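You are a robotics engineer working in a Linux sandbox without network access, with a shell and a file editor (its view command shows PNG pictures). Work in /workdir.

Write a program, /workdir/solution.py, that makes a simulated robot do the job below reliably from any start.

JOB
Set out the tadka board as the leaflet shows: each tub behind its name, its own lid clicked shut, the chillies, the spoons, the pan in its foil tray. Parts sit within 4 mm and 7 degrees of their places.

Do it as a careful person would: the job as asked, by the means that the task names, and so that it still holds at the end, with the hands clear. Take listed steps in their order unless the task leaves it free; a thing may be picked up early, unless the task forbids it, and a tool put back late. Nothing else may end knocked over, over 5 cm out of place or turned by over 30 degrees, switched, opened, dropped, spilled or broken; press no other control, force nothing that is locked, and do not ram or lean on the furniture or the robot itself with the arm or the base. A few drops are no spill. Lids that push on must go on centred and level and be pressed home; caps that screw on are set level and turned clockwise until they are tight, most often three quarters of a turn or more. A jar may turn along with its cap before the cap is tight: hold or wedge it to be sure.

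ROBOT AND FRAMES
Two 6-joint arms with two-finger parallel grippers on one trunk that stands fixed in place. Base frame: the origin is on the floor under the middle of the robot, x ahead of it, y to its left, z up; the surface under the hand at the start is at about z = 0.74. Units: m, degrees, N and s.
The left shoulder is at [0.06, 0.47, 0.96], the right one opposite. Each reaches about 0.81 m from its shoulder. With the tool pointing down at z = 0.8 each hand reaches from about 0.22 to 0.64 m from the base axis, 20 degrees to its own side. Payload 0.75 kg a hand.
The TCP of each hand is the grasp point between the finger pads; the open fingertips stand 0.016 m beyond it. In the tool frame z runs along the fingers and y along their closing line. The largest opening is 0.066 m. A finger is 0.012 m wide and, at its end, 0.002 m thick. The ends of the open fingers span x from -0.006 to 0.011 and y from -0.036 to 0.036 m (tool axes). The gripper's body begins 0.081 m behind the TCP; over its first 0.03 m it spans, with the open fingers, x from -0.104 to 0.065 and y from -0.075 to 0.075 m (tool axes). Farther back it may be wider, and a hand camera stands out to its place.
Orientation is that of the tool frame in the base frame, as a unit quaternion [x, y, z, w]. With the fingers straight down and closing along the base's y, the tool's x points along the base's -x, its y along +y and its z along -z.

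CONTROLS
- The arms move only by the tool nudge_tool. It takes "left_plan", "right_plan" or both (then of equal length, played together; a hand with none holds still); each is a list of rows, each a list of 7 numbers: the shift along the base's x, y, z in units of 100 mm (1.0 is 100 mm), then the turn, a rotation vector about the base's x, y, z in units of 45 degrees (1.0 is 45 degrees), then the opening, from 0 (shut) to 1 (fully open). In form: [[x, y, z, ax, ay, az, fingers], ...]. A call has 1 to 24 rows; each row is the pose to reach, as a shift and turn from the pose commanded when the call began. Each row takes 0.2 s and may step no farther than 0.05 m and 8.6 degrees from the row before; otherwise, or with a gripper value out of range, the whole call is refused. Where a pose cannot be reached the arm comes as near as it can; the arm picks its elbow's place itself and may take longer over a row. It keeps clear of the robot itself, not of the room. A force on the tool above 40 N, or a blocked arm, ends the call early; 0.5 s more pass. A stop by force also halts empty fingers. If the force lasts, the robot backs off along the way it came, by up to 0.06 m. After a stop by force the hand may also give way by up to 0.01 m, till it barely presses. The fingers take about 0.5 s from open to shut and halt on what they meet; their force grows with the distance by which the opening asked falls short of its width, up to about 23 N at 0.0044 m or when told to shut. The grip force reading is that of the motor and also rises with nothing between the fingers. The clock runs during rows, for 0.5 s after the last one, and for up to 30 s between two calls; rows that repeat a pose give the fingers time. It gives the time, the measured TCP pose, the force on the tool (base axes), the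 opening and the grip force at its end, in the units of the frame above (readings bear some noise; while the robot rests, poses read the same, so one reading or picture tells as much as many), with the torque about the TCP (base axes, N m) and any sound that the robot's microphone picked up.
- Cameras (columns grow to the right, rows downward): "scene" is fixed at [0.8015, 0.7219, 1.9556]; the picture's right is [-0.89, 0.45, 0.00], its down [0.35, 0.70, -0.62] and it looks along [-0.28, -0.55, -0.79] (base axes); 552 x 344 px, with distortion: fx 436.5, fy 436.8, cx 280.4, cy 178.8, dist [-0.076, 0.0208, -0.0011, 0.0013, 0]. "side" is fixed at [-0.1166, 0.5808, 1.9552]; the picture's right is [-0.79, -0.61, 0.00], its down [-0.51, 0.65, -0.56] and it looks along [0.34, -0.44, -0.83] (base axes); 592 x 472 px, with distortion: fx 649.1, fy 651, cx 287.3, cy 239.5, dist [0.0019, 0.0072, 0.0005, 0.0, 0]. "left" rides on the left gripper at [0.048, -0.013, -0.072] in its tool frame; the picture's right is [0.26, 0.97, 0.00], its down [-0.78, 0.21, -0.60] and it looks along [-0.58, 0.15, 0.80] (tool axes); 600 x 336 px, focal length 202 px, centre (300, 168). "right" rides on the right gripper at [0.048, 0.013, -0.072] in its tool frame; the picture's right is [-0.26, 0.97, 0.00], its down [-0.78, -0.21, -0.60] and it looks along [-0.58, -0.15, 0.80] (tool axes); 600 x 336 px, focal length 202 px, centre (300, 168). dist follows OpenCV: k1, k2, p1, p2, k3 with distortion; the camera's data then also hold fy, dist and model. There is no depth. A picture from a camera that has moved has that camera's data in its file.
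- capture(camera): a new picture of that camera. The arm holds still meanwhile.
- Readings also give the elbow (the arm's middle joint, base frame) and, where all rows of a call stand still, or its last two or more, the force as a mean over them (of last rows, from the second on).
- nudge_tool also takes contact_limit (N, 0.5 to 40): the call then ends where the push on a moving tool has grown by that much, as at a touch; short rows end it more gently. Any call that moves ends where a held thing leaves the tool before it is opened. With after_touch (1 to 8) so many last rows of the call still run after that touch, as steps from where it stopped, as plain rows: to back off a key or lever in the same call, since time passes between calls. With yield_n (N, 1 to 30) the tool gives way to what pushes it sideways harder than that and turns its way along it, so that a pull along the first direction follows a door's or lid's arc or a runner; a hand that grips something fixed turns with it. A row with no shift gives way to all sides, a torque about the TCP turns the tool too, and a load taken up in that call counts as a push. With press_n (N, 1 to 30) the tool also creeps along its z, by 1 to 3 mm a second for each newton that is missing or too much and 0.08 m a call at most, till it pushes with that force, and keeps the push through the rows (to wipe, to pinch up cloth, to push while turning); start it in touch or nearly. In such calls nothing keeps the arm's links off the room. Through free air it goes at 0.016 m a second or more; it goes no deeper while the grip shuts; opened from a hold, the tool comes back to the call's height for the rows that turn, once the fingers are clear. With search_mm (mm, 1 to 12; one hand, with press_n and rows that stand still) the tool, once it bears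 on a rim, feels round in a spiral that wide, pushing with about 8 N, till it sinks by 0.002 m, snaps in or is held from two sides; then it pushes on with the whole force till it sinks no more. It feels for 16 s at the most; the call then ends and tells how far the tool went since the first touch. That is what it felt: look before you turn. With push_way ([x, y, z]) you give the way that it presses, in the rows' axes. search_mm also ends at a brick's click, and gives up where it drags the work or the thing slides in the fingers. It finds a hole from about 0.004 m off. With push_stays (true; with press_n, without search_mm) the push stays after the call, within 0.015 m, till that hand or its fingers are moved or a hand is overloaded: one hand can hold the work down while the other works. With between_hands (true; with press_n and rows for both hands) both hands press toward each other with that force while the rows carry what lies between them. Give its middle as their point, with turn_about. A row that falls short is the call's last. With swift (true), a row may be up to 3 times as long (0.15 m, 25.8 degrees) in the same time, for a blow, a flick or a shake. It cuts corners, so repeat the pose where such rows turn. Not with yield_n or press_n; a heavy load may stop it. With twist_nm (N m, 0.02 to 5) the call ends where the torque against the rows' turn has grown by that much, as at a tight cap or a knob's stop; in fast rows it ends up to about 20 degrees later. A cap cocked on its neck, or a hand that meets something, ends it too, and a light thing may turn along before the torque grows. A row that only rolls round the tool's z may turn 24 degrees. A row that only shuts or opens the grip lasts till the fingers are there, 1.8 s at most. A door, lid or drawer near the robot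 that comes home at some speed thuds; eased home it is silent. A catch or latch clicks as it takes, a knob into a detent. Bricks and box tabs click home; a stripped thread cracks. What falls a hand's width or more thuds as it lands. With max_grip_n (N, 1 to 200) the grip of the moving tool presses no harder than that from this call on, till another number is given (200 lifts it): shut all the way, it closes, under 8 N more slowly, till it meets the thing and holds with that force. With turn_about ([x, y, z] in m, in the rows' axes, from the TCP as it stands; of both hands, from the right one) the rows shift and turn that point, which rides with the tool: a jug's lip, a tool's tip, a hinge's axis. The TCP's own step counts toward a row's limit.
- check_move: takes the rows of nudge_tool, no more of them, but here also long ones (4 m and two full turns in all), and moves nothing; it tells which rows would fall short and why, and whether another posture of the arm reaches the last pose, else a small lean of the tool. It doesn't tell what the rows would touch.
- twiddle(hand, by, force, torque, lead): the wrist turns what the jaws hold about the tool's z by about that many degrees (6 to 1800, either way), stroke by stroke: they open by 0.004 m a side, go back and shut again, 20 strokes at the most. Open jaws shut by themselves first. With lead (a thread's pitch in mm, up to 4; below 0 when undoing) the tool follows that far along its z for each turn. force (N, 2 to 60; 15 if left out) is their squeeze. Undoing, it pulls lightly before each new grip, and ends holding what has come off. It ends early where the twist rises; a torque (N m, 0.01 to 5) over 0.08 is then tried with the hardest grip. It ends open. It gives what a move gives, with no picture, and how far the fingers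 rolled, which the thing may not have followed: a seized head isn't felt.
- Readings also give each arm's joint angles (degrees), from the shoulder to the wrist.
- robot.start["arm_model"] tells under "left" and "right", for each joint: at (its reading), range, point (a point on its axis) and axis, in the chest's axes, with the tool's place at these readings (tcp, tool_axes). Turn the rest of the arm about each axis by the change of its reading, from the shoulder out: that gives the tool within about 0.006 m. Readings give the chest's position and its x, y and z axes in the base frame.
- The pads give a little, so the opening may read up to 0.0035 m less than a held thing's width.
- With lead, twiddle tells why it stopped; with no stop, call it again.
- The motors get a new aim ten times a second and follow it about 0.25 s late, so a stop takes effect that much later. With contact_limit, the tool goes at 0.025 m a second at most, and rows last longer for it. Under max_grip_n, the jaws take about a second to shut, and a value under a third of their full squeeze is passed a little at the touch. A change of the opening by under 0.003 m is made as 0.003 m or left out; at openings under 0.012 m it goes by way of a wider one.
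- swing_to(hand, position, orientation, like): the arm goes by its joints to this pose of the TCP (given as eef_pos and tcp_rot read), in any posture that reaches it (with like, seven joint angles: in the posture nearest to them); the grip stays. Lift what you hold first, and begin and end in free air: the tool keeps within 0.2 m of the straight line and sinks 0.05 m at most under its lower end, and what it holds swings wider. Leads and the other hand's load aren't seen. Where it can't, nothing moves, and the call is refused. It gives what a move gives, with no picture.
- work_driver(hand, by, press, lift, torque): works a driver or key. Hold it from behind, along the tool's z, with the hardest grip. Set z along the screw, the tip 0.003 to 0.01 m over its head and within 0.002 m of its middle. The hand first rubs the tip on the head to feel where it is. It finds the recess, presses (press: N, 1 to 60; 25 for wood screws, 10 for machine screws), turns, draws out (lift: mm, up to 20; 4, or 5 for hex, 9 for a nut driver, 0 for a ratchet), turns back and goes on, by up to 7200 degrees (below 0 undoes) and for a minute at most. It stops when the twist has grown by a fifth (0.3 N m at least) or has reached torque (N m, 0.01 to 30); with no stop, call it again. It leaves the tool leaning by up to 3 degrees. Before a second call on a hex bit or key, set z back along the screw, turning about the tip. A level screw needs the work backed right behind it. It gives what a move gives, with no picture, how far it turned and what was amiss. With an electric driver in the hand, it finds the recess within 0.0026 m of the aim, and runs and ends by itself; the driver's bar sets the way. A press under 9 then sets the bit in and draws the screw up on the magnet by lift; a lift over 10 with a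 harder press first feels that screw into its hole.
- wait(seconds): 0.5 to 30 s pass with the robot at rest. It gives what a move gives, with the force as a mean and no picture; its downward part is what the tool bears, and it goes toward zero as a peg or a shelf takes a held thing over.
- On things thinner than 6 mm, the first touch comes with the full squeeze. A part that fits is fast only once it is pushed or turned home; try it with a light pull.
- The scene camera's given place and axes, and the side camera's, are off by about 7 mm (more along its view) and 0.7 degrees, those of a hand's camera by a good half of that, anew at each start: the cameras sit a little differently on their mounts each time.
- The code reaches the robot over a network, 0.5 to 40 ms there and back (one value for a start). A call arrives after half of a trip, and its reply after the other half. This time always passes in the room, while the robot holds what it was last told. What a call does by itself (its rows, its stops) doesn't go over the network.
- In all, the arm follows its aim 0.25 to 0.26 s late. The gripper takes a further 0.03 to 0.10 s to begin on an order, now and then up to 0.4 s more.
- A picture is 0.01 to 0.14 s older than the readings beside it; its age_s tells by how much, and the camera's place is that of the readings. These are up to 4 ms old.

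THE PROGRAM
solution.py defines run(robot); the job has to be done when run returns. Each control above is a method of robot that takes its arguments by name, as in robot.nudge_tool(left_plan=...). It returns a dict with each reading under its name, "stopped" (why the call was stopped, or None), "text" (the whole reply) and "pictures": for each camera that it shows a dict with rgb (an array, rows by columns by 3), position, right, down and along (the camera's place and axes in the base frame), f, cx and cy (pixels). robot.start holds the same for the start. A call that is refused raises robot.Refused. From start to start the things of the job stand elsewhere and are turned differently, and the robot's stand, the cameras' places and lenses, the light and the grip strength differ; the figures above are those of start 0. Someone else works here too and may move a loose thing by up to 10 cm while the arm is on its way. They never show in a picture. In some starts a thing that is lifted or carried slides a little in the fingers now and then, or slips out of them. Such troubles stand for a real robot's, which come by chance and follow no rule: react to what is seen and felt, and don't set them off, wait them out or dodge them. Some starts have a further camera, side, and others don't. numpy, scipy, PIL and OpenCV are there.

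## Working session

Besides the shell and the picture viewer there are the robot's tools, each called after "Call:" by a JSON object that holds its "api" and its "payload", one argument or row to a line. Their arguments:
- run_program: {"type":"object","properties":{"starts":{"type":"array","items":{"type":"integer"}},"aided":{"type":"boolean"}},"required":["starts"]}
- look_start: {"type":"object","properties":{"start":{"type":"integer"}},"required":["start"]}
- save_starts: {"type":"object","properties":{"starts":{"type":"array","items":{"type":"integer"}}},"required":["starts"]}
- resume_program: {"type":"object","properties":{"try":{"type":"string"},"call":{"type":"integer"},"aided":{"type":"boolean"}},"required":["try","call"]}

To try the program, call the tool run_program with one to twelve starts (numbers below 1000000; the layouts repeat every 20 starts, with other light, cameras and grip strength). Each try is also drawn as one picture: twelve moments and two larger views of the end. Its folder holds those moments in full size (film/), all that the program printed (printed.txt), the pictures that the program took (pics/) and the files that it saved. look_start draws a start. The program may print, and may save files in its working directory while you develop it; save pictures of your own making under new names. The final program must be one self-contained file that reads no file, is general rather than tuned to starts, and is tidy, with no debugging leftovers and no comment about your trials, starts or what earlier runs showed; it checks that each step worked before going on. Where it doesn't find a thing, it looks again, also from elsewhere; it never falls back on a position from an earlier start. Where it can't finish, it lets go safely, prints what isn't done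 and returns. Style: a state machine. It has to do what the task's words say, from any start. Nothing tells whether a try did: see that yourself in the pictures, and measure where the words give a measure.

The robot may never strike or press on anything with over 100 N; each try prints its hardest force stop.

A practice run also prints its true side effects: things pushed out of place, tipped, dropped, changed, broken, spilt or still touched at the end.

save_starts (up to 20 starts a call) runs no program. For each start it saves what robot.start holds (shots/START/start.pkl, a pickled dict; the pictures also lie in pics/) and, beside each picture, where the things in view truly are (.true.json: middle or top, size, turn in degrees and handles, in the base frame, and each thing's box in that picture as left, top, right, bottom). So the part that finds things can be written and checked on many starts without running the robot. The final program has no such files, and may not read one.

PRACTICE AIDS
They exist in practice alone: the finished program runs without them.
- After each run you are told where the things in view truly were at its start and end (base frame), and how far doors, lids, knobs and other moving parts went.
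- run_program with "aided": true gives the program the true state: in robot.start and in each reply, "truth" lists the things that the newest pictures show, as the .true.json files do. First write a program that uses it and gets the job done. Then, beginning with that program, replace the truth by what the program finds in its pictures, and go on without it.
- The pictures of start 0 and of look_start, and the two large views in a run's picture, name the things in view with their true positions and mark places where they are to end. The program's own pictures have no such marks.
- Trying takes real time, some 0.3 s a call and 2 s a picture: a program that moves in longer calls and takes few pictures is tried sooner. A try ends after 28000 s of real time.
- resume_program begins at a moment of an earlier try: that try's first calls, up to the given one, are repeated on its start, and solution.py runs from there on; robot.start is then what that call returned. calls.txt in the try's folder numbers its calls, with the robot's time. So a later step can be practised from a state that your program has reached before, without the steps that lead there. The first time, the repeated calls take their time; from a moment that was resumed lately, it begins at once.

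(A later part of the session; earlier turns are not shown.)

```bash
cd /workdir; ls; wc -l src/*.py
```

```text
__pycache__
dev
exp
log.txt
pics
runs
shots
solution.py
src
src_v1
src_v2
start0
tools
view
   186 src/10_geometry.py
   365 src/20_vision.py
    72 src/24_gripper.py
    45 src/25_board.py
   437 src/26_things.py
   371 src/30_arm.py
   103 src/40_find.py
   179 src/45_scene.py
   140 src/50_plan.py
    83 src/55_drag.py
   577 src/60_job.py
  2558 total
```

```bash
cd /workdir; cat src/26_things.py
```

```text
# ----------------------------------------------------------------------------------------------
# The things. Each has its frame in the middle of its foot, with z up as it stands in its place.
# ----------------------------------------------------------------------------------------------
ALL_ROUND = range(0, 360, 15)
LEANS = (-30, -15, 0, 10, 20, 30, 40)


def rings(*profile, count=48):
    """The cloud of a round body, from pairs of radius and height in mm."""
    around = bearings(np.arange(count) * 2 * math.pi / count)
    return np.vstack([(radius * around + height * UP) * MM for radius, height in profile])


def pod(*stations):
    """A cloud of oval rings across x, from their x, y, half width and half height in mm."""
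    angles = np.arange(16) * math.pi / 8
    return np.vstack([np.c_[np.full(16, x), y + wide * np.cos(angles), 6 + high * np.sin(angles)]
                      for x, y, wide, high in stations]) * MM


def solid_round(cloud):
    """The upright cylinder or the box that holds the cloud."""
    low, high = cloud.min(0), cloud.max(0)
    upright = low[2] == 0 and np.hypot(cloud[:, 0], cloud[:, 1]).max() < high[0] + 0.1 * MM
    return Solid(pose((low + high) / 2 * (1, 1, 0) + low * UP), high - low, upright)


@dataclass
class Grasp:
    """The tool's pose in a thing's frame, and how little that way of taking it is liked."""
    tool: np.ndarray
    cost: float = 0.0


def pinches(point, headings, leans=LEANS, best_lean=15, depth=0.0, cost=0.0):
    """Grasps of a point; lengths are in mm and angles in degrees."""
    return [Grasp(pinch(np.array(point) * MM, heading * DEG, lean * DEG, depth * MM),
                  cost + ((lean - best_lean) / 50) ** 2) for heading in headings for lean in leans]


@dataclass
class Rest:
    """A way to lie: the pose over a point of the support, the yaws to try, and the likely supports.
    Below the height `hidden` it is not seen; a fit may fall short of the usual share by `allowance`."""
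    attitude: np.ndarray
    yaws: int
    heights: tuple = (MAT_TOP, TABLE, BOARD_TOP)
    period: float = 2 * math.pi
    hidden: float = -1.0
    allowance: float = 0.0


class Thing:
    """Something to be seen and kept clear of. `place` is its pose, or None while that is unknown."""
    clouds = ()                                 # its convex pieces
    paint, step, spacing = PLAIN, EITHER, 3 * MM
    rests = (Rest(np.eye(4), 1),)
    typical_eye = UP                            # whence its outline is typical
    grain = 4 * MM                              # the step of a search for it
    leeway = spread([0, 0, 8 * DEG], [4 * MM, 4 * MM, 1.5 * MM])
    least_share = 0.5
    grasps = ()
    seats = ()                                  # ways in which it may sit in its place, in the board's frame
    lookalikes = ()                             # turns, in degrees, that leave most of its outline the same

    def __init__(self, name):
        self.tools = np.array([grasp.tool for grasp in self.grasps])
        self.liking = np.exp([-grasp.cost for grasp in self.grasps])
        self.name, self.place, self.last_seen, self.on_board = name, None, None, False
        self.body = [solid_round(cloud) for cloud in self.clouds]
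        self.points = np.vstack(self.clouds)
        low, high = self.points.min(0), self.points.max(0)
        self.middle, self.reach = (low + high) / 2, norm(high - low) / 2

    @property
    def centre(self):
        return apply(self.place, self.middle)

    def shape(self, eye):
        return Outline(self.paint).silhouette(self.clouds, eye, self.spacing, self.step)

    def margin(self, fit):
        """By how much the share of the outline that a fit has matched is more than enough."""
        return fit.matched / (fit.seen + 10) - self.least_share if fit.painted > 0.35 else -1.0

    def accepts(self, fit):
        return self.margin(fit) > 0

    def solids(self):
        return [] if self.place is None else [solid.placed(self.place) for solid in self.body]

    def lose(self):
        if self.place is not None:
            self.place, self.last_seen, self.on_board = None, np.r_[self.centre[:2], BOARD_TOP], False


class Board(Thing):
    """It is taken by the walls between its holes and its edges."""
    clouds = (lattice((-145, 145), (-130, 130), (-26, 0)), lattice((-135.4, -10.8), (11, 93), (0, 6.2)),
              lattice((-135.3, -10.9), (103, 124.8), (0, 36)))
    rests = (Rest(np.eye(4), 60, (BOARD_TOP,)),)
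    grain = 10 * MM
    leeway = spread([3 * DEG, 3 * DEG, 5 * DEG], 10 * MM)
    least_share = 0.6
    grasps = [grasp for point, heading in (((-140.5, -60, -7), 90), ((-73, -126.5, -7), 0),
                                           *(((138.7, y, -7), 90) for y in (-68, 12, 92)),
                                           *(((x, 122.2, -7), 0) for x in (38, 110)))
              for grasp in pinches(point, (heading, heading + 180))]
    gape = 30 * MM

    def shape(self, eye):
        return board_shape(eye)


class Mat(Thing):
    clouds = (lattice((-160, 160), (-125, 125), (0, 9)),)
    rests = (Rest(np.eye(4), 120, (TABLE,), math.pi),)

    def shape(self, eye):
        return Outline(PALE).rectangle(-0.16, 0.16, -0.125, 0.125, 9 * MM, 8 * MM)


class Holder(Thing):
    clouds = (lattice((-75, 75), (-13, 13), (0, 36)),)
    rests = (Rest(np.eye(4), 60, (MAT_TOP, TABLE), math.pi),)

    def shape(self, eye):
        outline = Outline(PALE).rectangle(-0.075, 0.075, -0.013, 0.013, 36 * MM, self.spacing)
        foot = Outline().rectangle(-0.075, 0.075, -0.013, 0.013, 0, self.spacing)
        facing = ((foot.points - eye) * foot.inward).sum(1) > 0.01
        return outline.add(foot.points[facing], foot.along[facing], foot.inward[facing])


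class Part(Thing):
    """A thing that goes on the board: `goal` is its place in the board's frame, `base` what it needs there."""
    girth, gape, squeeze = 0.0, 0.0, 12.0       # its width in the grip, the opening round it, the force
    girth_range = 9 * MM                        # by how much that width differs in a sound grasp
    socket = HOLE_DEPTH                         # how deep it goes into its place
    first_touch = 8 * MM                        # by how much the hand stays high if it lands on the rim
    stuck_above = 5.5 * MM                      # from what height above its place it counts as not in
    drop = -2 * MM                              # how far above its place the hand aims to let go
    swivels = (0,)                              # by how many degrees the shutting fingers may turn it
    any_yaw = large = False
    tolerance = 2.6 * MM

    def __init__(self, name, goal, base=None):
        super().__init__(name)
        self.goal, self.base = goal, base
        self.load = self.points[::1 + len(self.points) // 70]
        self.done = False

    def take(self, arm):
        arm.set_opening(0.0, rows=2, max_grip_n=self.squeeze)

    def in_grip(self, tool, place, lifted):
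        """Guesses at its pose in the fingers that took it at this place, and how far off they may be."""
        if lifted:
            guesses, leeway = [place], spread_along(tool[:3, :3], (1.2, 4, 1.2), (3, 0.6, 3))
        else:
            guesses = [spun(place, turn * DEG, apply(tool, FINGERTIP)) for turn in self.swivels]
            leeway = spread(0.5 * DEG, np.array([2, 2, 0.5]) * MM)
        leeway[2, 2] += (np.ptp(self.swivels) * DEG / 15) ** 2
        return guesses, leeway

    def grasp_liking(self, target):
        """How well each grasp suits the way into its goal."""
        return np.ones(len(self.tools))

    def way_in(self, target):
        """Its poses, as seen from the target, from just above that down into it."""
        mouth = max(self.drop, self.socket - 5.5 * MM)
        heights = np.linspace(mouth, self.drop, 1 + math.ceil((mouth - self.drop) / (11 * MM)))
        return [pose(height * UP) for height in (self.socket + 4 * MM, *heights)]

    def miss(self, board):
        """How far it is from its goal: sideways, upward and by turn."""
        twist = twist_between(self.goal, inverse(board) @ self.place)
        return norm(twist[3:5]), twist[5], tilt_of(self.place) if self.any_yaw else norm(twist[:3])

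    def jammed(self, board):
        return False

    def sits(self, board, strict):
        sideways, upward, turn = self.miss(board)
        return (sideways < (self.tolerance if strict else 3.9 * MM) and abs(upward) < 4 * MM
                and turn < (4.5 if strict else 6.8) * DEG)


class RoundPart(Part):
    typical_eye = np.array([0.13, 0.0, 0.2])
    leeway = spread(0, [4 * MM, 4 * MM, 1.5 * MM])
    any_yaw = True


class Tub(RoundPart):
    """Its label faces -y. `legible` tells whether the last look showed the label."""
    clouds = (rings((18.6, 0), (20.1, 0.7), (20.75, 2.3), (20.75, 47.7)),)
    AROUND = bearings((np.arange(360) + 90.5) * DEG)
    WALL = 20.75 * MM * AROUND + (8 + 0.5 * np.arange(72))[:, None, None] * MM * UP
    step = RISES
    least_share = 0.42
    grasps = [grasp for heading in ALL_ROUND
              for grasp in pinches((0, 0, 31), [heading], LEANS, 25, 6, wrap((heading - 90) * DEG) ** 2 / 6)]
    girth, gape, squeeze = 41 * MM, 52 * MM, 30.0
    any_yaw = legible = False
    tolerance = 3.5 * MM

    def __init__(self, colour):
        super().__init__(f"{SPICES[colour]} tub", pose((*WELLS[colour], -HOLE_DEPTH)))
        self.colour, self.paint = colour, PAINTS[colour]

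    def sits(self, board, strict):
        return super().sits(board, strict) and (self.legible or not strict)

    def pattern(self):
        """How the points of the wall are meant to look: 1 for white, 0 for colour or ink."""
        ink = np.zeros((90, 600), np.uint8)
        cv2.putText(ink, SPICES[self.colour].upper(), (10, 70), cv2.FONT_HERSHEY_SIMPLEX, 2, 255, 8)
        x, y, wide, high = cv2.boundingRect(ink)
        half = round(32 * high / wide)
        name = cv2.resize(ink[y:y + high, x:x + wide], (100, 2 * half), interpolation=cv2.INTER_AREA)
        pattern = np.full(self.WALL.shape[:2], float(self.colour == "white"))
        pattern[21:51, 123:237] = 1
        pattern[36 - half:36 + half, 130:230] -= name[::-1] / 255
        return pattern

    def label_scores(self, place, view, solids):
        """For each degree of turn, how much the view speaks for the label lying there, or against it."""
        def soften(image, wide, high):
            return gaussian_filter(image, (2 * high, 2.76 * wide), mode=("nearest", "wrap"))

        wall, pattern = apply(place, self.WALL), self.pattern()
        sight = view.eye - wall[36]
        facing = (unit(sight) * (self.AROUND @ place[:3, :3].T)).sum(1)
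        pixel, squarest = norm(sight[0]) / view.focal / MM, max(0.2, facing.max())
        weights = view.sees(wall.reshape(-1, 3), solids, 0.0).reshape(pattern.shape)
        weights = weights * np.maximum(0, facing - 0.3 * squarest) * 0.18 / max(pixel, 0.5) ** 2
        level = np.log(view.sample(view.rgb, view.project(wall)).min(2) + 14)
        detail = np.clip(level - soften(level * weights, 4, 4) / (soften(weights, 4, 4) + 1e-8), -0.6, 0.6)
        model = 0.55 * (soften(pattern, 0.7 * pixel, 0.7 * pixel / squarest) - soften(pattern, 4, 4))
        gains, costs = np.fft.rfft(2 * weights * detail), np.fft.rfft(weights)
        shapes, sizes = np.fft.rfft(model).conj(), np.fft.rfft(model ** 2).conj()
        return np.max([np.fft.irfft((gains * np.roll(shapes, rise, 0) - costs * np.roll(sizes, rise, 0)).sum(0))
                       for rise in range(-6, 7, 2)], 0)

    def label_turn(self, place, views, solids):
        """By how much the tub is turned from this place; an unseen label lies where the views don't reach."""
        scores = sum((self.label_scores(place, view, solids) for view in views), np.zeros(360))
        self.legible = scores.max() > 0.7
        if not self.legible:
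            scores = gaussian_filter(scores, 25, mode="wrap") + 0.7 * (np.arange(360) == 0)
        return wrap(scores.argmax() * DEG)


class Lid(RoundPart):
    HEIGHT = 12.8 * MM
    SEAT = 38.3 * MM
    clouds = (rings((23.7, 0), (23.7, 11.6), (23.3, 12.4), (22.5, 12.8)),)
    step, spacing = RISES, 2.5 * MM
    grasps = pinches((0, 0, 5.5), ALL_ROUND)
    girth, gape, squeeze = 46.5 * MM, 58 * MM, 30.0
    socket, first_touch, stuck_above, drop = 9.5 * MM, 4.2 * MM, 3.8 * MM, -1 * MM

    def __init__(self, tub):
        super().__init__(f"{tub.colour} lid", raised(tub.goal, self.SEAT), tub)
        self.paint, self.shut = tub.paint, False

    def shape(self, eye):
        """Its edge does not show against its own tub."""
        outline = super().shape(eye)
        if self.place is None or self.base.place is None:
            return outline
        tub = self.base.body[0].placed(inverse(self.place) @ self.base.place)
        return outline[~tub.hides(eye, eye + 3 * (outline.points - eye), 0.0)]

    def sits(self, board, strict):
        """Till it is shut it has some play on its tub."""
        sideways, upward, tilt = self.miss(board)
        return sideways < 12 * MM if self.shut else sideways < 4.8 * MM and abs(upward) < 4 * MM and tilt < 8 * DEG


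class Chilli(Part):
    """Its tip points along +x. Where there is little room it is taken askew, and may turn in the grip."""
    clouds = (pod((-29.5, 3.4, 1.8, 1.7), (-28, 3.1, 5, 3.8), (-19, 1.1, 7.3, 4.8)),
              pod((-21, 1.2, 6.7, 4.5), (-12, 0.2, 9.6, 5.2), (-6, -0.5, 8.1, 5.2), (-1, -0.7, 5.8, 5)),
              pod((-3, -0.7, 5.8, 5), (8, -0.2, 8, 5), (18, 0.9, 5.3, 4.1), (30, 2.8, 0.9, 0.4)))
    paint, step, spacing = PAINTS["maroon"], RISES, 2.2 * MM
    rests, lookalikes = (Rest(np.eye(4), 24),), (180,)
    swivels = range(-54, 55, 9)
    grasps = [grasp for skew in (0, -12, 12, -24, 24, -36, 36)
              for grasp in pinches((-10, 0, 5), (skew, 180 + skew), cost=math.sqrt(abs(skew) / 25))]
    girth, gape, squeeze = 18.2 * MM, 36 * MM, 4.0
    socket, stuck_above, drop = TRAY_TOP - TRAY_FLOOR + 1 * MM, 9 * MM, 3.5 * MM

    def __init__(self, name, groove):
        super().__init__(name, pose((groove, GROOVE_Y, TRAY_FLOOR), rot_z(math.pi / 2)))


class Spoon(Part):
    """Its hollow faces -y. It is taken by the edges of its handle, with the fingers leaning clear of its bowl."""
    spacing = 2.2 * MM
    typical_eye = np.array([0.0, -1.0, 0.1])
    leeway = spread([1.5 * DEG, 1.5 * DEG, 5 * DEG], [4 * MM, 4 * MM, 1.5 * MM])
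    grasps = (pinches((0, 0, 47), [90], (31, 33), 45, 2, 0.3) + pinches((0, 0, 53), [90], (37, 41, 45, 55, 65), 45, 4)
              + pinches((0, 0, 66), [90], (47, 55, 65, 80, 95, 110, 125), 45, 4, 0.15))
    girth, gape, squeeze = 10 * MM, 19 * MM, 30.0
    girth_range = 1.7 * MM
    socket, first_touch, drop = RAIL_TOP - SLOT_FLOOR, 4 * MM, -1 * MM
    tolerance = 3.5 * MM

    def __init__(self, name, slot, length, radius, depth):
        self.bowl = pose((0, -0.7 * MM, (length - radius) * MM), rot_x(-math.pi / 2))
        self.radius = radius * MM
        cap = rings(*[(radius * math.cos(a), depth * math.sin(a)) for a in np.arange(5) * 21 * DEG], count=24)
        handle = [lattice((-half, half), (-1, 1), [z])
                  for half, z in ((5.8, 0), (6, 33), (4.2, length - 2 * radius + 1))]
        self.clouds = (np.vstack(handle), apply(self.bowl, cap))
        standing = Rest(pose((0, 0, 4 * MM), rot_z(math.pi)), 12, (MAT_TOP,), math.pi, 36 * MM, 0.08)
        face_up = pose((0, 0, 1 * MM), rot_x(math.atan2(depth - 1.7, length - radius) - math.pi / 2))
        face_down = pose((0, 0, 1.7 * MM), rot_z(math.pi) @ rot_x(math.pi / 2))
        self.rests = (standing, *(Rest(shifted(attitude, [0, -self.bowl[2, 3], 0]), 48, allowance=-0.05)
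                                  for attitude in (face_up, face_down)))
        super().__init__(name, pose((slot, SLOT_Y, SLOT_FLOOR)))
        self.body[1] = Solid(self.bowl, np.array([2 * radius, 2 * radius, depth]) * MM, True)

    def shape(self, eye):
        count = round(5 * self.radius / self.spacing) if eye[1] < 0 else 0
        hollow = Outline(Paint(contrast=0.08)).arc((0, 0, 0), self.radius, count, FALLS).placed(self.bowl)
        return hollow.silhouette(self.clouds, eye, self.spacing)

    def miss(self, board):
        """Its turn about the handle is left to the slot."""
        sideways, upward, turn = super().miss(board)
        return sideways, upward, tilt_of(self.place) if turn < 20 * DEG else turn


class Foil(RoundPart):
    """It is taken by a facet of its wall, gently. It fits its recess so tightly that it jams at a slant
    on its way in. So it is set down with a chosen side low, and that side is then poked from within."""
    clouds = (rings((60.5, 0), (60.5, 27)),)
    grasps = [Grasp(spun(grasp.tool, turn * DEG, np.zeros(3)), grasp.cost)
              for turn in np.arange(16) * 22.5 for grasp in pinches((59, 0, 16.5), (-90, 90), best_lean=25)]
    girth, gape, squeeze, drop = 2.8 * MM, 24 * MM, 5.0, 1 * MM
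    FACET, FACET_WIDTH = 22.5 * DEG, 3.35 * MM
    LOW_SIDE = 225 * DEG
    POKES = ((0, 7.4), (20, 6.8), (0, 6.6), (10, 6.6))          # degrees beside the low side, and mm high
    large = True
    tolerance = 3.3 * MM

    def __init__(self):
        super().__init__("foil tray", pose((*FOIL_SEAT, -HOLE_DEPTH)))
        self.seats = [self.goal, raised(self.goal, 10 * MM)]
        lows = self.LOW_SIDE + np.radians([0, 20, -20, 45, -45, 90, -90, 135, -135, 180])
        self.seats += [self.goal @ self.dipped(low, tilt, shift, 0) for low in lows
                       for tilt, shift in ((5.5, 0), (8.5, -3), (11, -10))]

    @staticmethod
    def dipped(side, tilt, shift, height):
        """Its pose with the edge on one side lowest, at this height and this far beyond its place."""
        low = bearings(side)
        return twisted(np.eye(4), np.r_[np.cross(UP, low) * tilt * DEG, (low * shift + UP * height) * MM], 0.06 * low)

    def take(self, arm, widest=math.inf):
        arm.nip(self.squeeze, widest)

    def in_grip(self, tool, place, lifted):
        """It droops, and it swings sideways as its wall lines up with the fingers."""
        tip = apply(tool, FINGERTIP)
        near = unit(tip - place[:3, 3] - place[:3, 2] * ((tip - place[:3, 3]) @ place[:3, 2]))
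        along = np.cross(place[:3, 2], near)
        guesses = [twisted(place, np.r_[-along * droop * DEG, along * swing * MM], tip)
                   for droop in (0, 3, 6) for swing in (-5, 0, 5)]
        return guesses, spread_along(np.array([near, along, place[:3, 2]]).T, (3, 3, 0.01), (1.2, 3, 2.5))

    def grasp_liking(self, target):
        """It is best held at the side that is to be low, and else close to that."""
        sides = unit(self.tools[:, :2] @ np.r_[FINGERTIP, 1]) @ target[:2, :2].T
        off = np.abs(wrap(np.arctan2(sides[:, 1], sides[:, 0]) - self.LOW_SIDE))
        return np.exp(-off / (35 * DEG)) * (off < 50 * DEG)

    def way_in(self, target):
        if norm(target[:3, 3] - self.goal[:3, 3]) > 1 * MM:
            return super().way_in(target)
        return [self.dipped(self.LOW_SIDE - yaw_of(target), 5, -4, height) for height in (24, 10, self.drop / MM)]

    def poke(self, beside, height, skew):
        """The shut fingers' poses above the wall's foot, before it and against it, in the board's frame.
        They have to push well below the recess's rim, but must keep off the thin floor."""
        side = self.LOW_SIDE + beside * DEG
        out = bearings(side)
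        rotation = tool_rotation(side + math.pi + skew * DEG, 0)
        rotation = from_rotvec(np.cross(out, UP) * (14 + abs(skew) / 3) * DEG) @ rotation
        height += 6 * (1 - math.cos(beside * DEG)) + abs(skew) / 35
        return np.array([self.goal @ pose((radius * out + level * UP) * MM, rotation) @ pose(-FINGER_EDGES[1])
                         for radius, level in ((47, 20), (51.5, height), (58.7, height))])

    def sits(self, board, strict):
        _, upward, tilt = self.miss(board)
        return super().sits(board, strict) and upward + 0.06 * tilt < (5.5 if strict else 7.5) * MM

    def jammed(self, board):
        """Tells whether its low side is in the recess, where it can be poked."""
        place = inverse(board @ self.goal) @ self.place
        return norm(place[:2, 3]) < 12 * MM and apply(place, 0.06 * bearings(self.LOW_SIDE))[2] < 5.5 * MM

    def shape(self, eye):
        if self.on_board and self.place is not None:
            return Outline(GREY_ON_WOOD).arc((0, 0, 27.6 * MM), 60.2 * MM, 96, RISES)
        outline = Outline(PALE).arc((0, 0, 27.6 * MM), 60.2 * MM, 96)
        toward = math.atan2(eye[1], eye[0])
        outline.arc((0, 0, 5.5 * MM), 59 * MM, 30, middle=toward + math.pi, span=2.4)
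        if math.hypot(eye[0], eye[1]) > 0.08:
            outline.arc((0, 0, 0), 59.6 * MM, 16, middle=toward, span=1.3)
        return outline


class Pan(Part):
    """Its handle points along +x."""
    clouds = (rings((47, 0), (53, 8), (53, 37)),
              np.vstack([lattice((70, 146), (-8.2, 8.2), (31, 43)), lattice((70, 146), (-10.2, 10.2), (33, 41))]))
    rests = (Rest(np.eye(4), 36),)
    lookalikes = range(8, 360, 8)
    grain = 6 * MM
    grasps = pinches((80, 0, 35), (0, 180), depth=3)
    girth, gape, squeeze = 21.5 * MM, 36 * MM, 30.0
    socket = 27 * MM
    large = True
    tolerance = 2.3 * MM

    def __init__(self, foil):
        super().__init__("pan", raised(foil.goal, 4.5 * MM) @ pose(rotation=rot_z(-math.pi / 2)), foil)

    def shape(self, eye):
        rim = Outline().arc((0, 0, 36.7 * MM), 50.4 * MM, 90, FALLS)
        return rim.silhouette(self.clouds[1:], eye, self.spacing, FALLS)
```

```bash
cd /workdir; cat src/50_plan.py src/45_scene.py src/40_find.py
```

```text
# ----------------------------------------------------------------------------------------------
# Planning: which hand takes a thing by which grasp, and along which way it goes.
# ----------------------------------------------------------------------------------------------
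STANDOFF = 0.05


def room_at(tools, points, needs, solids):
    """For each tool pose, the least spare room between these points of the tool and the solids."""
    world = points @ np.swapaxes(tools[:, :3, :3], 1, 2) + tools[:, None, :3, 3]
    low, high = world.min((0, 1)), world.max((0, 1))
    near = [solid for solid in solids
            if norm(np.clip(solid.place[:3, 3], low, high) - solid.place[:3, 3]) < norm(solid.size) + 0.03]
    return (clearance(world, near) - needs).min(1)


def freedom(arm, tools):
    """From 0 (not at all) to 1, how freely the arm reaches these poses and those just above and behind."""
    stages = np.array([tools, backed(tools, STANDOFF), raised(tools, 0.06)])
    least = slack(arm.joints(stages)).min(0)
    return np.minimum(1, least / (25 * DEG)) * (least > LEAST_SLACK) * (tools[..., 2, 2] < -0.35)


def ease(arm, tools, gape, supports, obstacles, wanted=True):
    """From 0 (impossible) to 1, how easily the arm takes or leaves something at each of these poses."""
    scores = freedom(arm, tools) * wanted
    able = np.flatnonzero(scores)
    if len(able):
        tools, gripper = tools[able], gripper_points(gape)
        room = np.min([room_at(stage, *gripper, obstacles) for stage in (tools, backed(tools, 0.02), raised(tools, 0.03))]
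                      + [room_at(backed(tools, STANDOFF), *gripper_points(FULL_OPENING), obstacles)], 0)
        clear = (room > 0) & (room_at(tools, *gripper, supports) > 0)
        scores[able] *= clear * np.minimum(1, 0.3 + room / (10 * MM))
    return scores


def route(arm, start, target, solids, width, load=()):
    """The corners of the lowest clear way to the target, or None. load: points that the tool carries."""
    points, needs = gripper_points(width)
    sags = [2 * MM + 0.1 * norm(point - FINGERTIP) for point in load]
    points, needs = np.vstack([points, *load]), np.r_[needs, sags]
    for height in min(start[2, 3], target[2, 3]) + np.arange(0, 0.25, 0.01):
        first, last = (raised(tool, max(0.0, height - tool[2, 3])) for tool in (start, target))
        middle = between(arm.hand, first, last, 0.5)
        outward = unit((middle[:3, 3] - shoulder(arm.hand)) * (1, 1, 0))
        for detour in [[]] + [[shifted(middle, outward * step)] for step in (0.05, -0.05, 0.1, -0.1, 0.16, -0.16)]:
            corners = [start, first, *detour, last, target]
            if arm.can_follow(steps_along(arm.hand, corners, 0.03)):
                level = np.array([first, *steps_along(arm.hand, corners[1:-1], 0.02)])
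                if room_at(level, points, needs, solids).min() > 7 * MM:
                    return [corner for before, corner in zip(corners, corners[1:])
                            if norm(twist_between(before, corner)) > 2 * MM] or [target]
                break
    return None


def viewpoint(point, heading, lean, distance):
    """The tool's pose from which the camera sees the point just below the fingertips."""
    rotation = tool_rotation(heading, lean)
    return pose(point - rotation @ (CAMERA + distance * rot_y(-22 * DEG) @ UP), rotation)


@dataclass
class Transfer:
    """One hand's way with a part, between two places that are given in the board's frame."""
    arm: Arm
    grasp: np.ndarray
    origin: np.ndarray
    target: np.ndarray


class Planner:
    """Finds the easiest way for a part to its goal, by way of another place if one grasp won't do."""
    GOOD = 0.25

    def __init__(self, scene, arms, part):
        self.scene, self.arms, self.part = scene, arms, part
        self.supports, self.obstacles = scene.supports(scene.in_recess(part)), scene.obstacles(part, part.base)

    def eases(self, place, wanted=(True, True)):
        return np.array([ease(arm, place @ self.part.tools, self.part.gape, self.supports, self.obstacles, want)
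                         for arm, want in zip(self.arms, wanted)])

    def final_eases(self, goal, wanted=(True, True)):
        liking = self.part.grasp_liking(inverse(self.scene.board.place) @ goal)
        return liking * self.eases(raised(goal, max(0.0, self.part.drop)), [want & (liking > 0) for want in wanted])

    def joined(self, first, second):
        return np.minimum(first, second) ** 0.7 * np.maximum(first, second) ** 0.3 * self.part.liking

    def turns_of(self, place, count):
        return [spun(place, k * 2 * math.pi / count, apply(place, self.part.middle)) for k in range(count)]

    def goals(self):
        goal = self.scene.board.place @ self.part.goal
        return self.turns_of(goal, 16 if self.part.large else 8) if self.part.any_yaw else [goal]

    def stations(self):
        """Places where the part could be set down to take it anew."""
        part = self.part
        if isinstance(part, RoundPart):
            return self.turns_of(part.place, 12)[1:] + (self.turns_of(self.goals()[0], 12) if not part.any_yaw else [])
        rest = min(part.rests, key=lambda rest: norm(rest.attitude[2, :3] - part.place[2, :3]))
        if rest.hidden > 0:
            return []
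        places = [pose(apply(mat.place, (x, y, 9 * MM))) @ rest.attitude for mat in self.scene.mats
                  if mat.place is not None for x in np.arange(-2, 3) * 0.045 for y in np.arange(-2, 3) * 0.03]
        return [place for spot in places if clearance(apply(spot, part.middle), self.obstacles) > 0.03
                for place in self.turns_of(spot, 12) if self.has_room(place)]

    def has_room(self, place):
        points = apply(place, self.part.load)
        under = points * (1, 1, 0) + UP * (MAT_TOP - 1 * MM)
        return clearance(points, self.obstacles).min() > 12 * MM and clearance(under, self.scene.mat_solids()).max() < 0

    def options(self):
        """Pairs of a target and how well each arm's grasps serve on the way by it."""
        here = self.eases(self.part.place)
        liked = here * self.part.liking
        wanted = liked > 0.5 * liked.max() if self.part.any_yaw else here > 0
        options = [(goal, self.joined(here, self.final_eases(goal, wanted))) for goal in self.goals()]
        if max(scores.max() for _, scores in options) < self.GOOD:
            ends = np.max([self.final_eases(goal) for goal in self.goals()], 0)
            for station in self.stations():
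                there = self.eases(station, (here > 0) | (ends > 0))
                options.append((station, 0.5 * np.minimum(self.joined(here, there), self.joined(there, ends).max())))
        return options

    def plan(self):
        options, part = self.options(), self.part
        scores = np.array([scores for _, scores in options])
        for flat in np.argsort(-scores, axis=None)[:30]:
            option, hand, grasp = np.unravel_index(flat, scores.shape)
            arm, tool, target = self.arms[hand], part.tools[grasp], options[option][0]
            if scores.flat[flat] > 0 and route(arm, part.place @ tool, target @ tool, self.supports + self.obstacles,
                                               part.girth, apply(inverse(tool), part.load)):
                to_board = inverse(self.scene.board.place)
                return Transfer(arm, tool, to_board @ part.place, to_board @ target)
        return None


TABLE_SOLID = Solid(pose((0.5, 0, 0)), (1.0, 2.0, TABLE))
TRUNK = Solid(pose((0, 0, TABLE)), (0.35, 1.3, 0.095))
SIDE_FENCES = [Solid(pose((0.5, side * 0.76, TABLE)), (1.0, 0.2, 1.0)) for side in SIDES.values()]


class Scene:
    """What is known of the table: the board, the parts in the leaflet's order, and what they came on."""

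    def __init__(self, calibration):
        self.calibration = calibration
        self.board, self.holder = Board("tadka board"), Holder("spoon holder")
        self.mats = [Mat("mat of the tubs"), Mat("mat of the pan")]
        self.tubs = [Tub(colour) for colour in WELLS]
        self.lids = [Lid(tub) for tub in self.tubs]
        self.chillies = [Chilli(f"{side} chilli", x) for side, x in zip(("left", "middle", "right"), GROOVES)]
        self.spoons = [Spoon("large spoon", SLOTS[0], 129.7, 20.7, 15.0),
                       Spoon("medium spoon", SLOTS[1], 117.6, 14.4, 10.3),
                       Spoon("small spoon", SLOTS[2], 106.2, 9.0, 6.0)]
        self.foil = Foil()
        self.pan = Pan(self.foil)
        middle_first = self.spoons[1:] + self.spoons[:1]
        self.steps = [self.tubs, self.lids, self.chillies, middle_first, [self.foil], [self.pan]]
        self.parts = [self.pan, self.foil, *self.tubs, *self.lids, *self.chillies, *self.spoons]
        self.keep_out = [TRUNK, *SIDE_FENCES]

    def loose_solids(self, *but):
        return [solid for thing in (*self.parts, self.holder) if thing not in but for solid in thing.solids()]

    def obstacles(self, *but):
        return self.loose_solids(*but) + self.board.solids()[2:] + self.keep_out

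    def mat_solids(self):
        return [solid for mat in self.mats for solid in mat.solids()]

    def slab(self, hollow=False):
        """The board's slab, whole or with the foil's recess hollowed out."""
        if not hollow:
            return self.board.solids()[:1]
        floor = self.board.body[0].placed(raised(self.board.place, -HOLE_DEPTH))
        return [floor, *(wall.placed(self.board.place) for wall in RECESS_WALLS)]

    def in_recess(self, thing):
        """Tells whether a small thing has fallen into the foil's recess."""
        return (thing.place is not None and thing.reach < RECESS_RADIUS
                and norm((thing.centre - apply(self.board.place, (*RECESS, 0)))[:2]) < RECESS_RADIUS)

    def supports(self, hollow=False):
        return [TABLE_SOLID, *self.slab(hollow), *self.mat_solids()]

    def blinds(self, thing, hollow=False):
        """What may hide the thing from a camera."""
        return self.loose_solids(thing) + self.slab(hollow or self.in_recess(thing)) + self.board.solids()[2:]

    def on_board(self, place):
        return self.board.solids()[0].distance(place[:3, 3] * (1, 1, 0) + UP * (BOARD_TOP - 0.01)) < 0

    def board_moved(self, place):
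        for part in self.parts:
            if part.place is not None and self.board.place is not None and self.on_board(part.place):
                part.place = place @ inverse(self.board.place) @ part.place
        self.board.place = place

    def watch_board(self, view):
        """Learns what the view tells of the board and the arm; tells whether it showed the board."""
        calibration, board, solids = self.calibration, self.board, self.loose_solids()
        view.camera, fit = calibration.camera(view.hand, view.q), None
        if board.place is not None:
            doubt = 2 * calibration.doubt(view.hand, view.q) + spread(1 * DEG, 4 * MM)
            fit = fit_outline([view], board.shape, board.place, doubt, view.eye, 30, solids, 3)
            if fit.seen < (60 if fit.share > 0.8 else 120 if fit.share > 0.65 else 200):
                return False
        if fit is None or fit.share <= 0.65:
            fit = find(board, [view], [], TABLE_AREA if fit is None else area_round(board.centre, 0.14))
            if fit is None or fit.seen < 200:
                return False
            calibration.loosen_board(0.1, fit.place)
        calibration.learn(view, fit)
        view.camera = calibration.camera(view.hand, view.q)
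        self.board_moved(calibration.board)
        return True

    def by_label(self, tub, place, views):
        turn = tub.label_turn(place, views_of(tub, place, views, [], 10), self.blinds(tub))
        return place @ pose(rotation=rot_z(turn))

    def note(self, thing, place, views):
        """Records a fitted place; a tub's turn comes from its label, a standing spoon's from its holder."""
        if isinstance(thing, Tub):
            place = self.by_label(thing, place, views)
            if self.on_board(place):
                self.lids[self.tubs.index(thing)].goal[:2, 3] = (inverse(self.board.place) @ place)[:2, 3]
        elif isinstance(thing, Lid) and thing.shut:
            tub = thing.base
            under = shifted(tub.place, (place[:3, 3] - tub.place[:3, 3]) * (1, 1, 0))
            turned = self.by_label(tub, under, views)
            tub.place = turned if tub.legible else under
        elif isinstance(thing, Spoon) and clearance(place[:3, 3], self.holder.solids()) < 5 * MM:
            place = spun(place, wrap(2 * (yaw_of(self.holder.place) - yaw_of(place))) / 2, place[:3, 3])
        thing.place = place

    def search(self, thing, views, area):
        solids, fit = self.board.solids() if thing is self.holder else self.blinds(thing), None
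        if thing.last_seen is not None and thing.reach < RECESS_RADIUS:
            recess = area_round(apply(self.board.place, (*RECESS, 0)), RECESS_RADIUS - 0.02)
            fit = find(thing, views, self.blinds(thing, hollow=True), recess, [BOARD_TOP - HOLE_DEPTH])
        if fit is None or fit.share < 0.65:
            fit = find(thing, views, solids, area)
        if fit is not None:
            self.note(thing, fit.place, views)
        if isinstance(thing, Part) and (fit is None or self.on_board(fit.place)):
            found, thing.place = thing.place, self.board.place @ thing.goal
            if not self.refit(thing, views):
                thing.place = found

    def search_all(self, views):
        """Finds whatever is missing; each part is first looked for among the others of its kind."""
        def search_among(thing, others, reach, middle=np.median):
            centres = [other.centre for other in others if other.place is not None and not self.on_board(other.place)]
            if thing.place is None and centres:
                self.search(thing, views, area_round(middle(centres, 0), reach))

        for part in self.parts:
            kin = [other for other in self.parts if type(other) is type(part)]
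            search_among(part, kin + [self.holder] * isinstance(part, Spoon), 0.13)
            if part.place is None:
                self.search(part, views, TABLE_AREA)
        standing = [spoon for spoon in self.spoons if spoon.place is not None and tilt_of(spoon.place) < 20 * DEG]
        search_among(self.holder, standing, 0.06)
        search_among(self.mats[0], self.tubs + self.lids, 0.06, np.mean)
        search_among(self.mats[1], [self.pan, self.foil, *self.chillies, *standing], 0.06, np.mean)

    def guess_facets(self):
        """The foil's facets can't be seen. Till one is felt, it is taken to lie square on its mat."""
        foil, mat = self.foil, self.mats[1]
        if foil.place is not None and mat.place is not None:
            foil.place = pose(foil.place[:3, 3], rot_z(yaw_of(mat.place) + foil.FACET / 2))

    def fence_off(self):
        """Keeps the hands out of the space behind the work, where the leaflet leans."""
        back = max(apply(thing.place, thing.points)[:, 0].max()
                   for thing in (self.board, *self.parts) if thing.place is not None)
        leaflet = Solid(pose((back + 0.11, 0, TABLE - 0.02), rot_y(18 * DEG)), (0.1, 0.55, 0.45))
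        self.keep_out = [TRUNK, *SIDE_FENCES, leaflet]

    def refit(self, thing, views):
        """Fits the thing near its known place, level or else askew; tells whether it is there."""
        solids, leeway = self.blinds(thing), thing.leeway.copy()
        on_board = thing.on_board = self.on_board(thing.place)
        if on_board:
            leeway[5, 5] = (0.6 * MM) ** 2
        fits = [fit_thing(thing, thing.place, views, solids, 20, leeway + SLANT * (on_board and thing.large))]
        fits += [fit_thing(thing, self.board.place @ seat, views, solids, 0, leeway + SLANT)
                 for seat in thing.seats if on_board]
        fit = best_turned(thing, max(fits, key=lambda fit: fit.merit), views, solids)
        if fit.share < 0.7 and (on_board or not thing.accepts(fit)):
            askew = fit_askew(thing, thing.place, views, solids)
            fit = askew if askew.merit > 1.4 * fit.merit and askew.share > 0.65 else fit
        if not thing.accepts(fit):
            return False
        self.note(thing, fit.place, views)
        return True

    def check_neighbours(self, part, view):
        """Brings the things round a part up to date; tells whether none of them is plainly gone."""
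        all_there, level = True, spread([0, 0, 4 * DEG], [4 * MM, 4 * MM, 0])
        for thing in (self.holder, *self.parts):
            if thing is part or thing.place is None or self.on_board(thing.place):
                continue
            if norm(thing.centre - part.centre) < thing.reach + 0.08:
                whole = len(thing.shape(apply(inverse(thing.place), view.eye)))
                fit = fit_thing(thing, thing.place, [view], self.blinds(thing), 14, np.minimum(level, thing.leeway))
                if thing.accepts(fit) and fit.seen > 0.5 * whole:
                    thing.place = fit.place
                elif fit.seen > 0.7 * whole and fit.share < 0.3:
                    thing.lose()
                    all_there = False
        return all_there


# ----------------------------------------------------------------------------------------------
# Finding a thing anywhere on the table.
# ----------------------------------------------------------------------------------------------
TABLE_AREA = np.array([[0.18, -0.58], [0.78, 0.58]])
SIGHT = 0.45
SLANT = spread([7 * DEG, 7 * DEG, 0], 5 * MM)


def area_round(point, reach):
    return np.clip([point[:2] - reach, point[:2] + reach], *TABLE_AREA)


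def clearance(points, solids):
    return np.min([solid.distance(points) for solid in solids] + [np.ones(points.shape[:-1])], 0)


def likely_places(thing, views, solids, rest, height, area, count):
    """The poses, lying in this way, at which the thing's outline best agrees with the views."""
    xs, ys = (np.arange(low, high + thing.grain, thing.grain) for low, high in area.T)
    grid = np.stack(np.meshgrid(xs, ys, [height], indexing="ij"), -1).reshape(-1, 3)
    vacant = clearance(grid + UP * apply(rest.attitude, thing.middle)[2], solids) > 0
    yaws = np.arange(rest.yaws) * rest.period / rest.yaws
    outline = thing.shape(thing.typical_eye).placed(rest.attitude)
    outline = outline[outline.points[:, 2] >= rest.hidden].thinned(30 + round(200 * thing.reach))
    few = outline.thinned(7)
    total, weight = np.zeros((2, len(grid), len(yaws)), np.float32)
    for view in views:
        slopes = view.slopes(outline.paint, 0.5 * thing.grain / MM)
        offsets = view.eye - grid
        distances = np.linalg.norm(offsets, axis=1)
        ahead = vacant & (-offsets @ view.camera[:3, 2] > 0.4 * distances) & (distances < SIGHT + thing.reach)
        cells, turns = np.nonzero(ahead[:, None] & (total > 0.15 * (weight - 0.6)))
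        for first in range(0, len(cells), 8000):
            cell, turn = cells[first:first + 8000], turns[first:first + 8000]
            facing = np.arctan2(offsets[cell, 1], offsets[cell, 0]) if rest.yaws == 1 else yaws[turn]
            agreed, seen = sweep(view, slopes, few, grid[cell], facing)
            hopeful = agreed > 0.17 * seen
            agreed[hopeful], seen[hopeful] = sweep(view, slopes, outline, grid[cell[hopeful]], facing[hopeful])
            nearness = np.minimum(1, (0.25 + thing.reach) / distances[cell]) ** 2
            total[cell, turn] += agreed * nearness
            weight[cell, turn] += seen * nearness
    scores = (total - 0.2 * weight) / (weight.max(1, keepdims=True) + 1)
    best = peaks_of(scores.max(1).reshape(len(xs), -1), count)
    return [pose(grid[cell], rot_z(yaws[scores[cell].argmax()])) @ rest.attitude
            for cell in best if scores[cell].max() > 0]


def views_of(thing, place, views, solids, count):
    """The views that show most of the thing from nearest."""
    points = apply(place, thing.shape(thing.typical_eye).thinned(24).points)
    worth = [view.sees(points, solids).mean() / norm(view.eye - points.mean(0)) for view in views]
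    return [views[k] for k in np.argsort(worth)[::-1][:count] if worth[k] > 0.3 / (SIGHT + thing.reach)]


def fit_thing(thing, guess, views, solids, search=0, leeway=None):
    """Fits a thing that rests about as guessed."""
    views = views_of(thing, guess, views, solids, 5)
    if not views:
        return Fit(guess, guess[:3, 3])
    return fit_outline(views, thing.shape, guess, thing.leeway if leeway is None else leeway,
                       apply(guess, thing.middle), search, solids, tries=2)


def fit_askew(thing, guess, views, solids):
    """Fits a thing that may lean to any side."""
    leans = np.vstack([np.zeros(3), 12 * DEG * bearings(np.arange(6) * 60 * DEG)])
    guesses = [twisted(guess, np.r_[lean, 0, 0, 0], apply(guess, thing.middle)) for lean in leans]
    return max((fit_thing(thing, guess, views, solids, 16, thing.leeway + SLANT) for guess in guesses),
               key=lambda fit: fit.merit)


def best_turned(thing, fit, views, solids):
    """Where a fit leaves something to be desired, the best of it and of those that look much like it."""
    turns = thing.lookalikes if fit.share < 0.8 else ()
    return max([fit, *(fit_thing(thing, fit.place @ pose(rotation=rot_z(turn * DEG)), views, solids, 8)
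                       for turn in turns)], key=lambda fit: fit.merit)


def find(thing, views, solids, area, heights=None):
    """The fit of the thing if the views show it in this area, else None."""
    def worth(fit):
        return fit.matched / (fit.seen + 60) * min(1, 2 * fit.painted)

    doubtful, best, best_margin = [], None, 0.0
    for rest in thing.rests:
        for height in (heights or rest.heights) if best_margin < 0.15 else ():
            fits = []
            for guess in likely_places(thing, views, solids, rest, height, area, 6):
                socket = [Solid(pose(guess[:3, 3]), (0.03, 0.03, rest.hidden))] if rest.hidden > 0 else []
                fits.append(fit_thing(thing, guess, views, solids + socket, 12 if thing.grain > 8 * MM else 0))
            if fits:
                fit = best_turned(thing, max(fits, key=worth), views, solids)
                if thing.margin(fit) + rest.allowance > best_margin:
                    best, best_margin = fit, thing.margin(fit) + rest.allowance
                    break
            doubtful += fits
    if best is not None:
        return best
    fits = [fit_askew(thing, fit.place, views, solids) for fit in sorted(doubtful, key=worth)[-2:]
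            if isinstance(thing, Part)]
    return max((fit for fit in fits if thing.accepts(fit) and fit.share > 0.65), key=worth, default=None)
```

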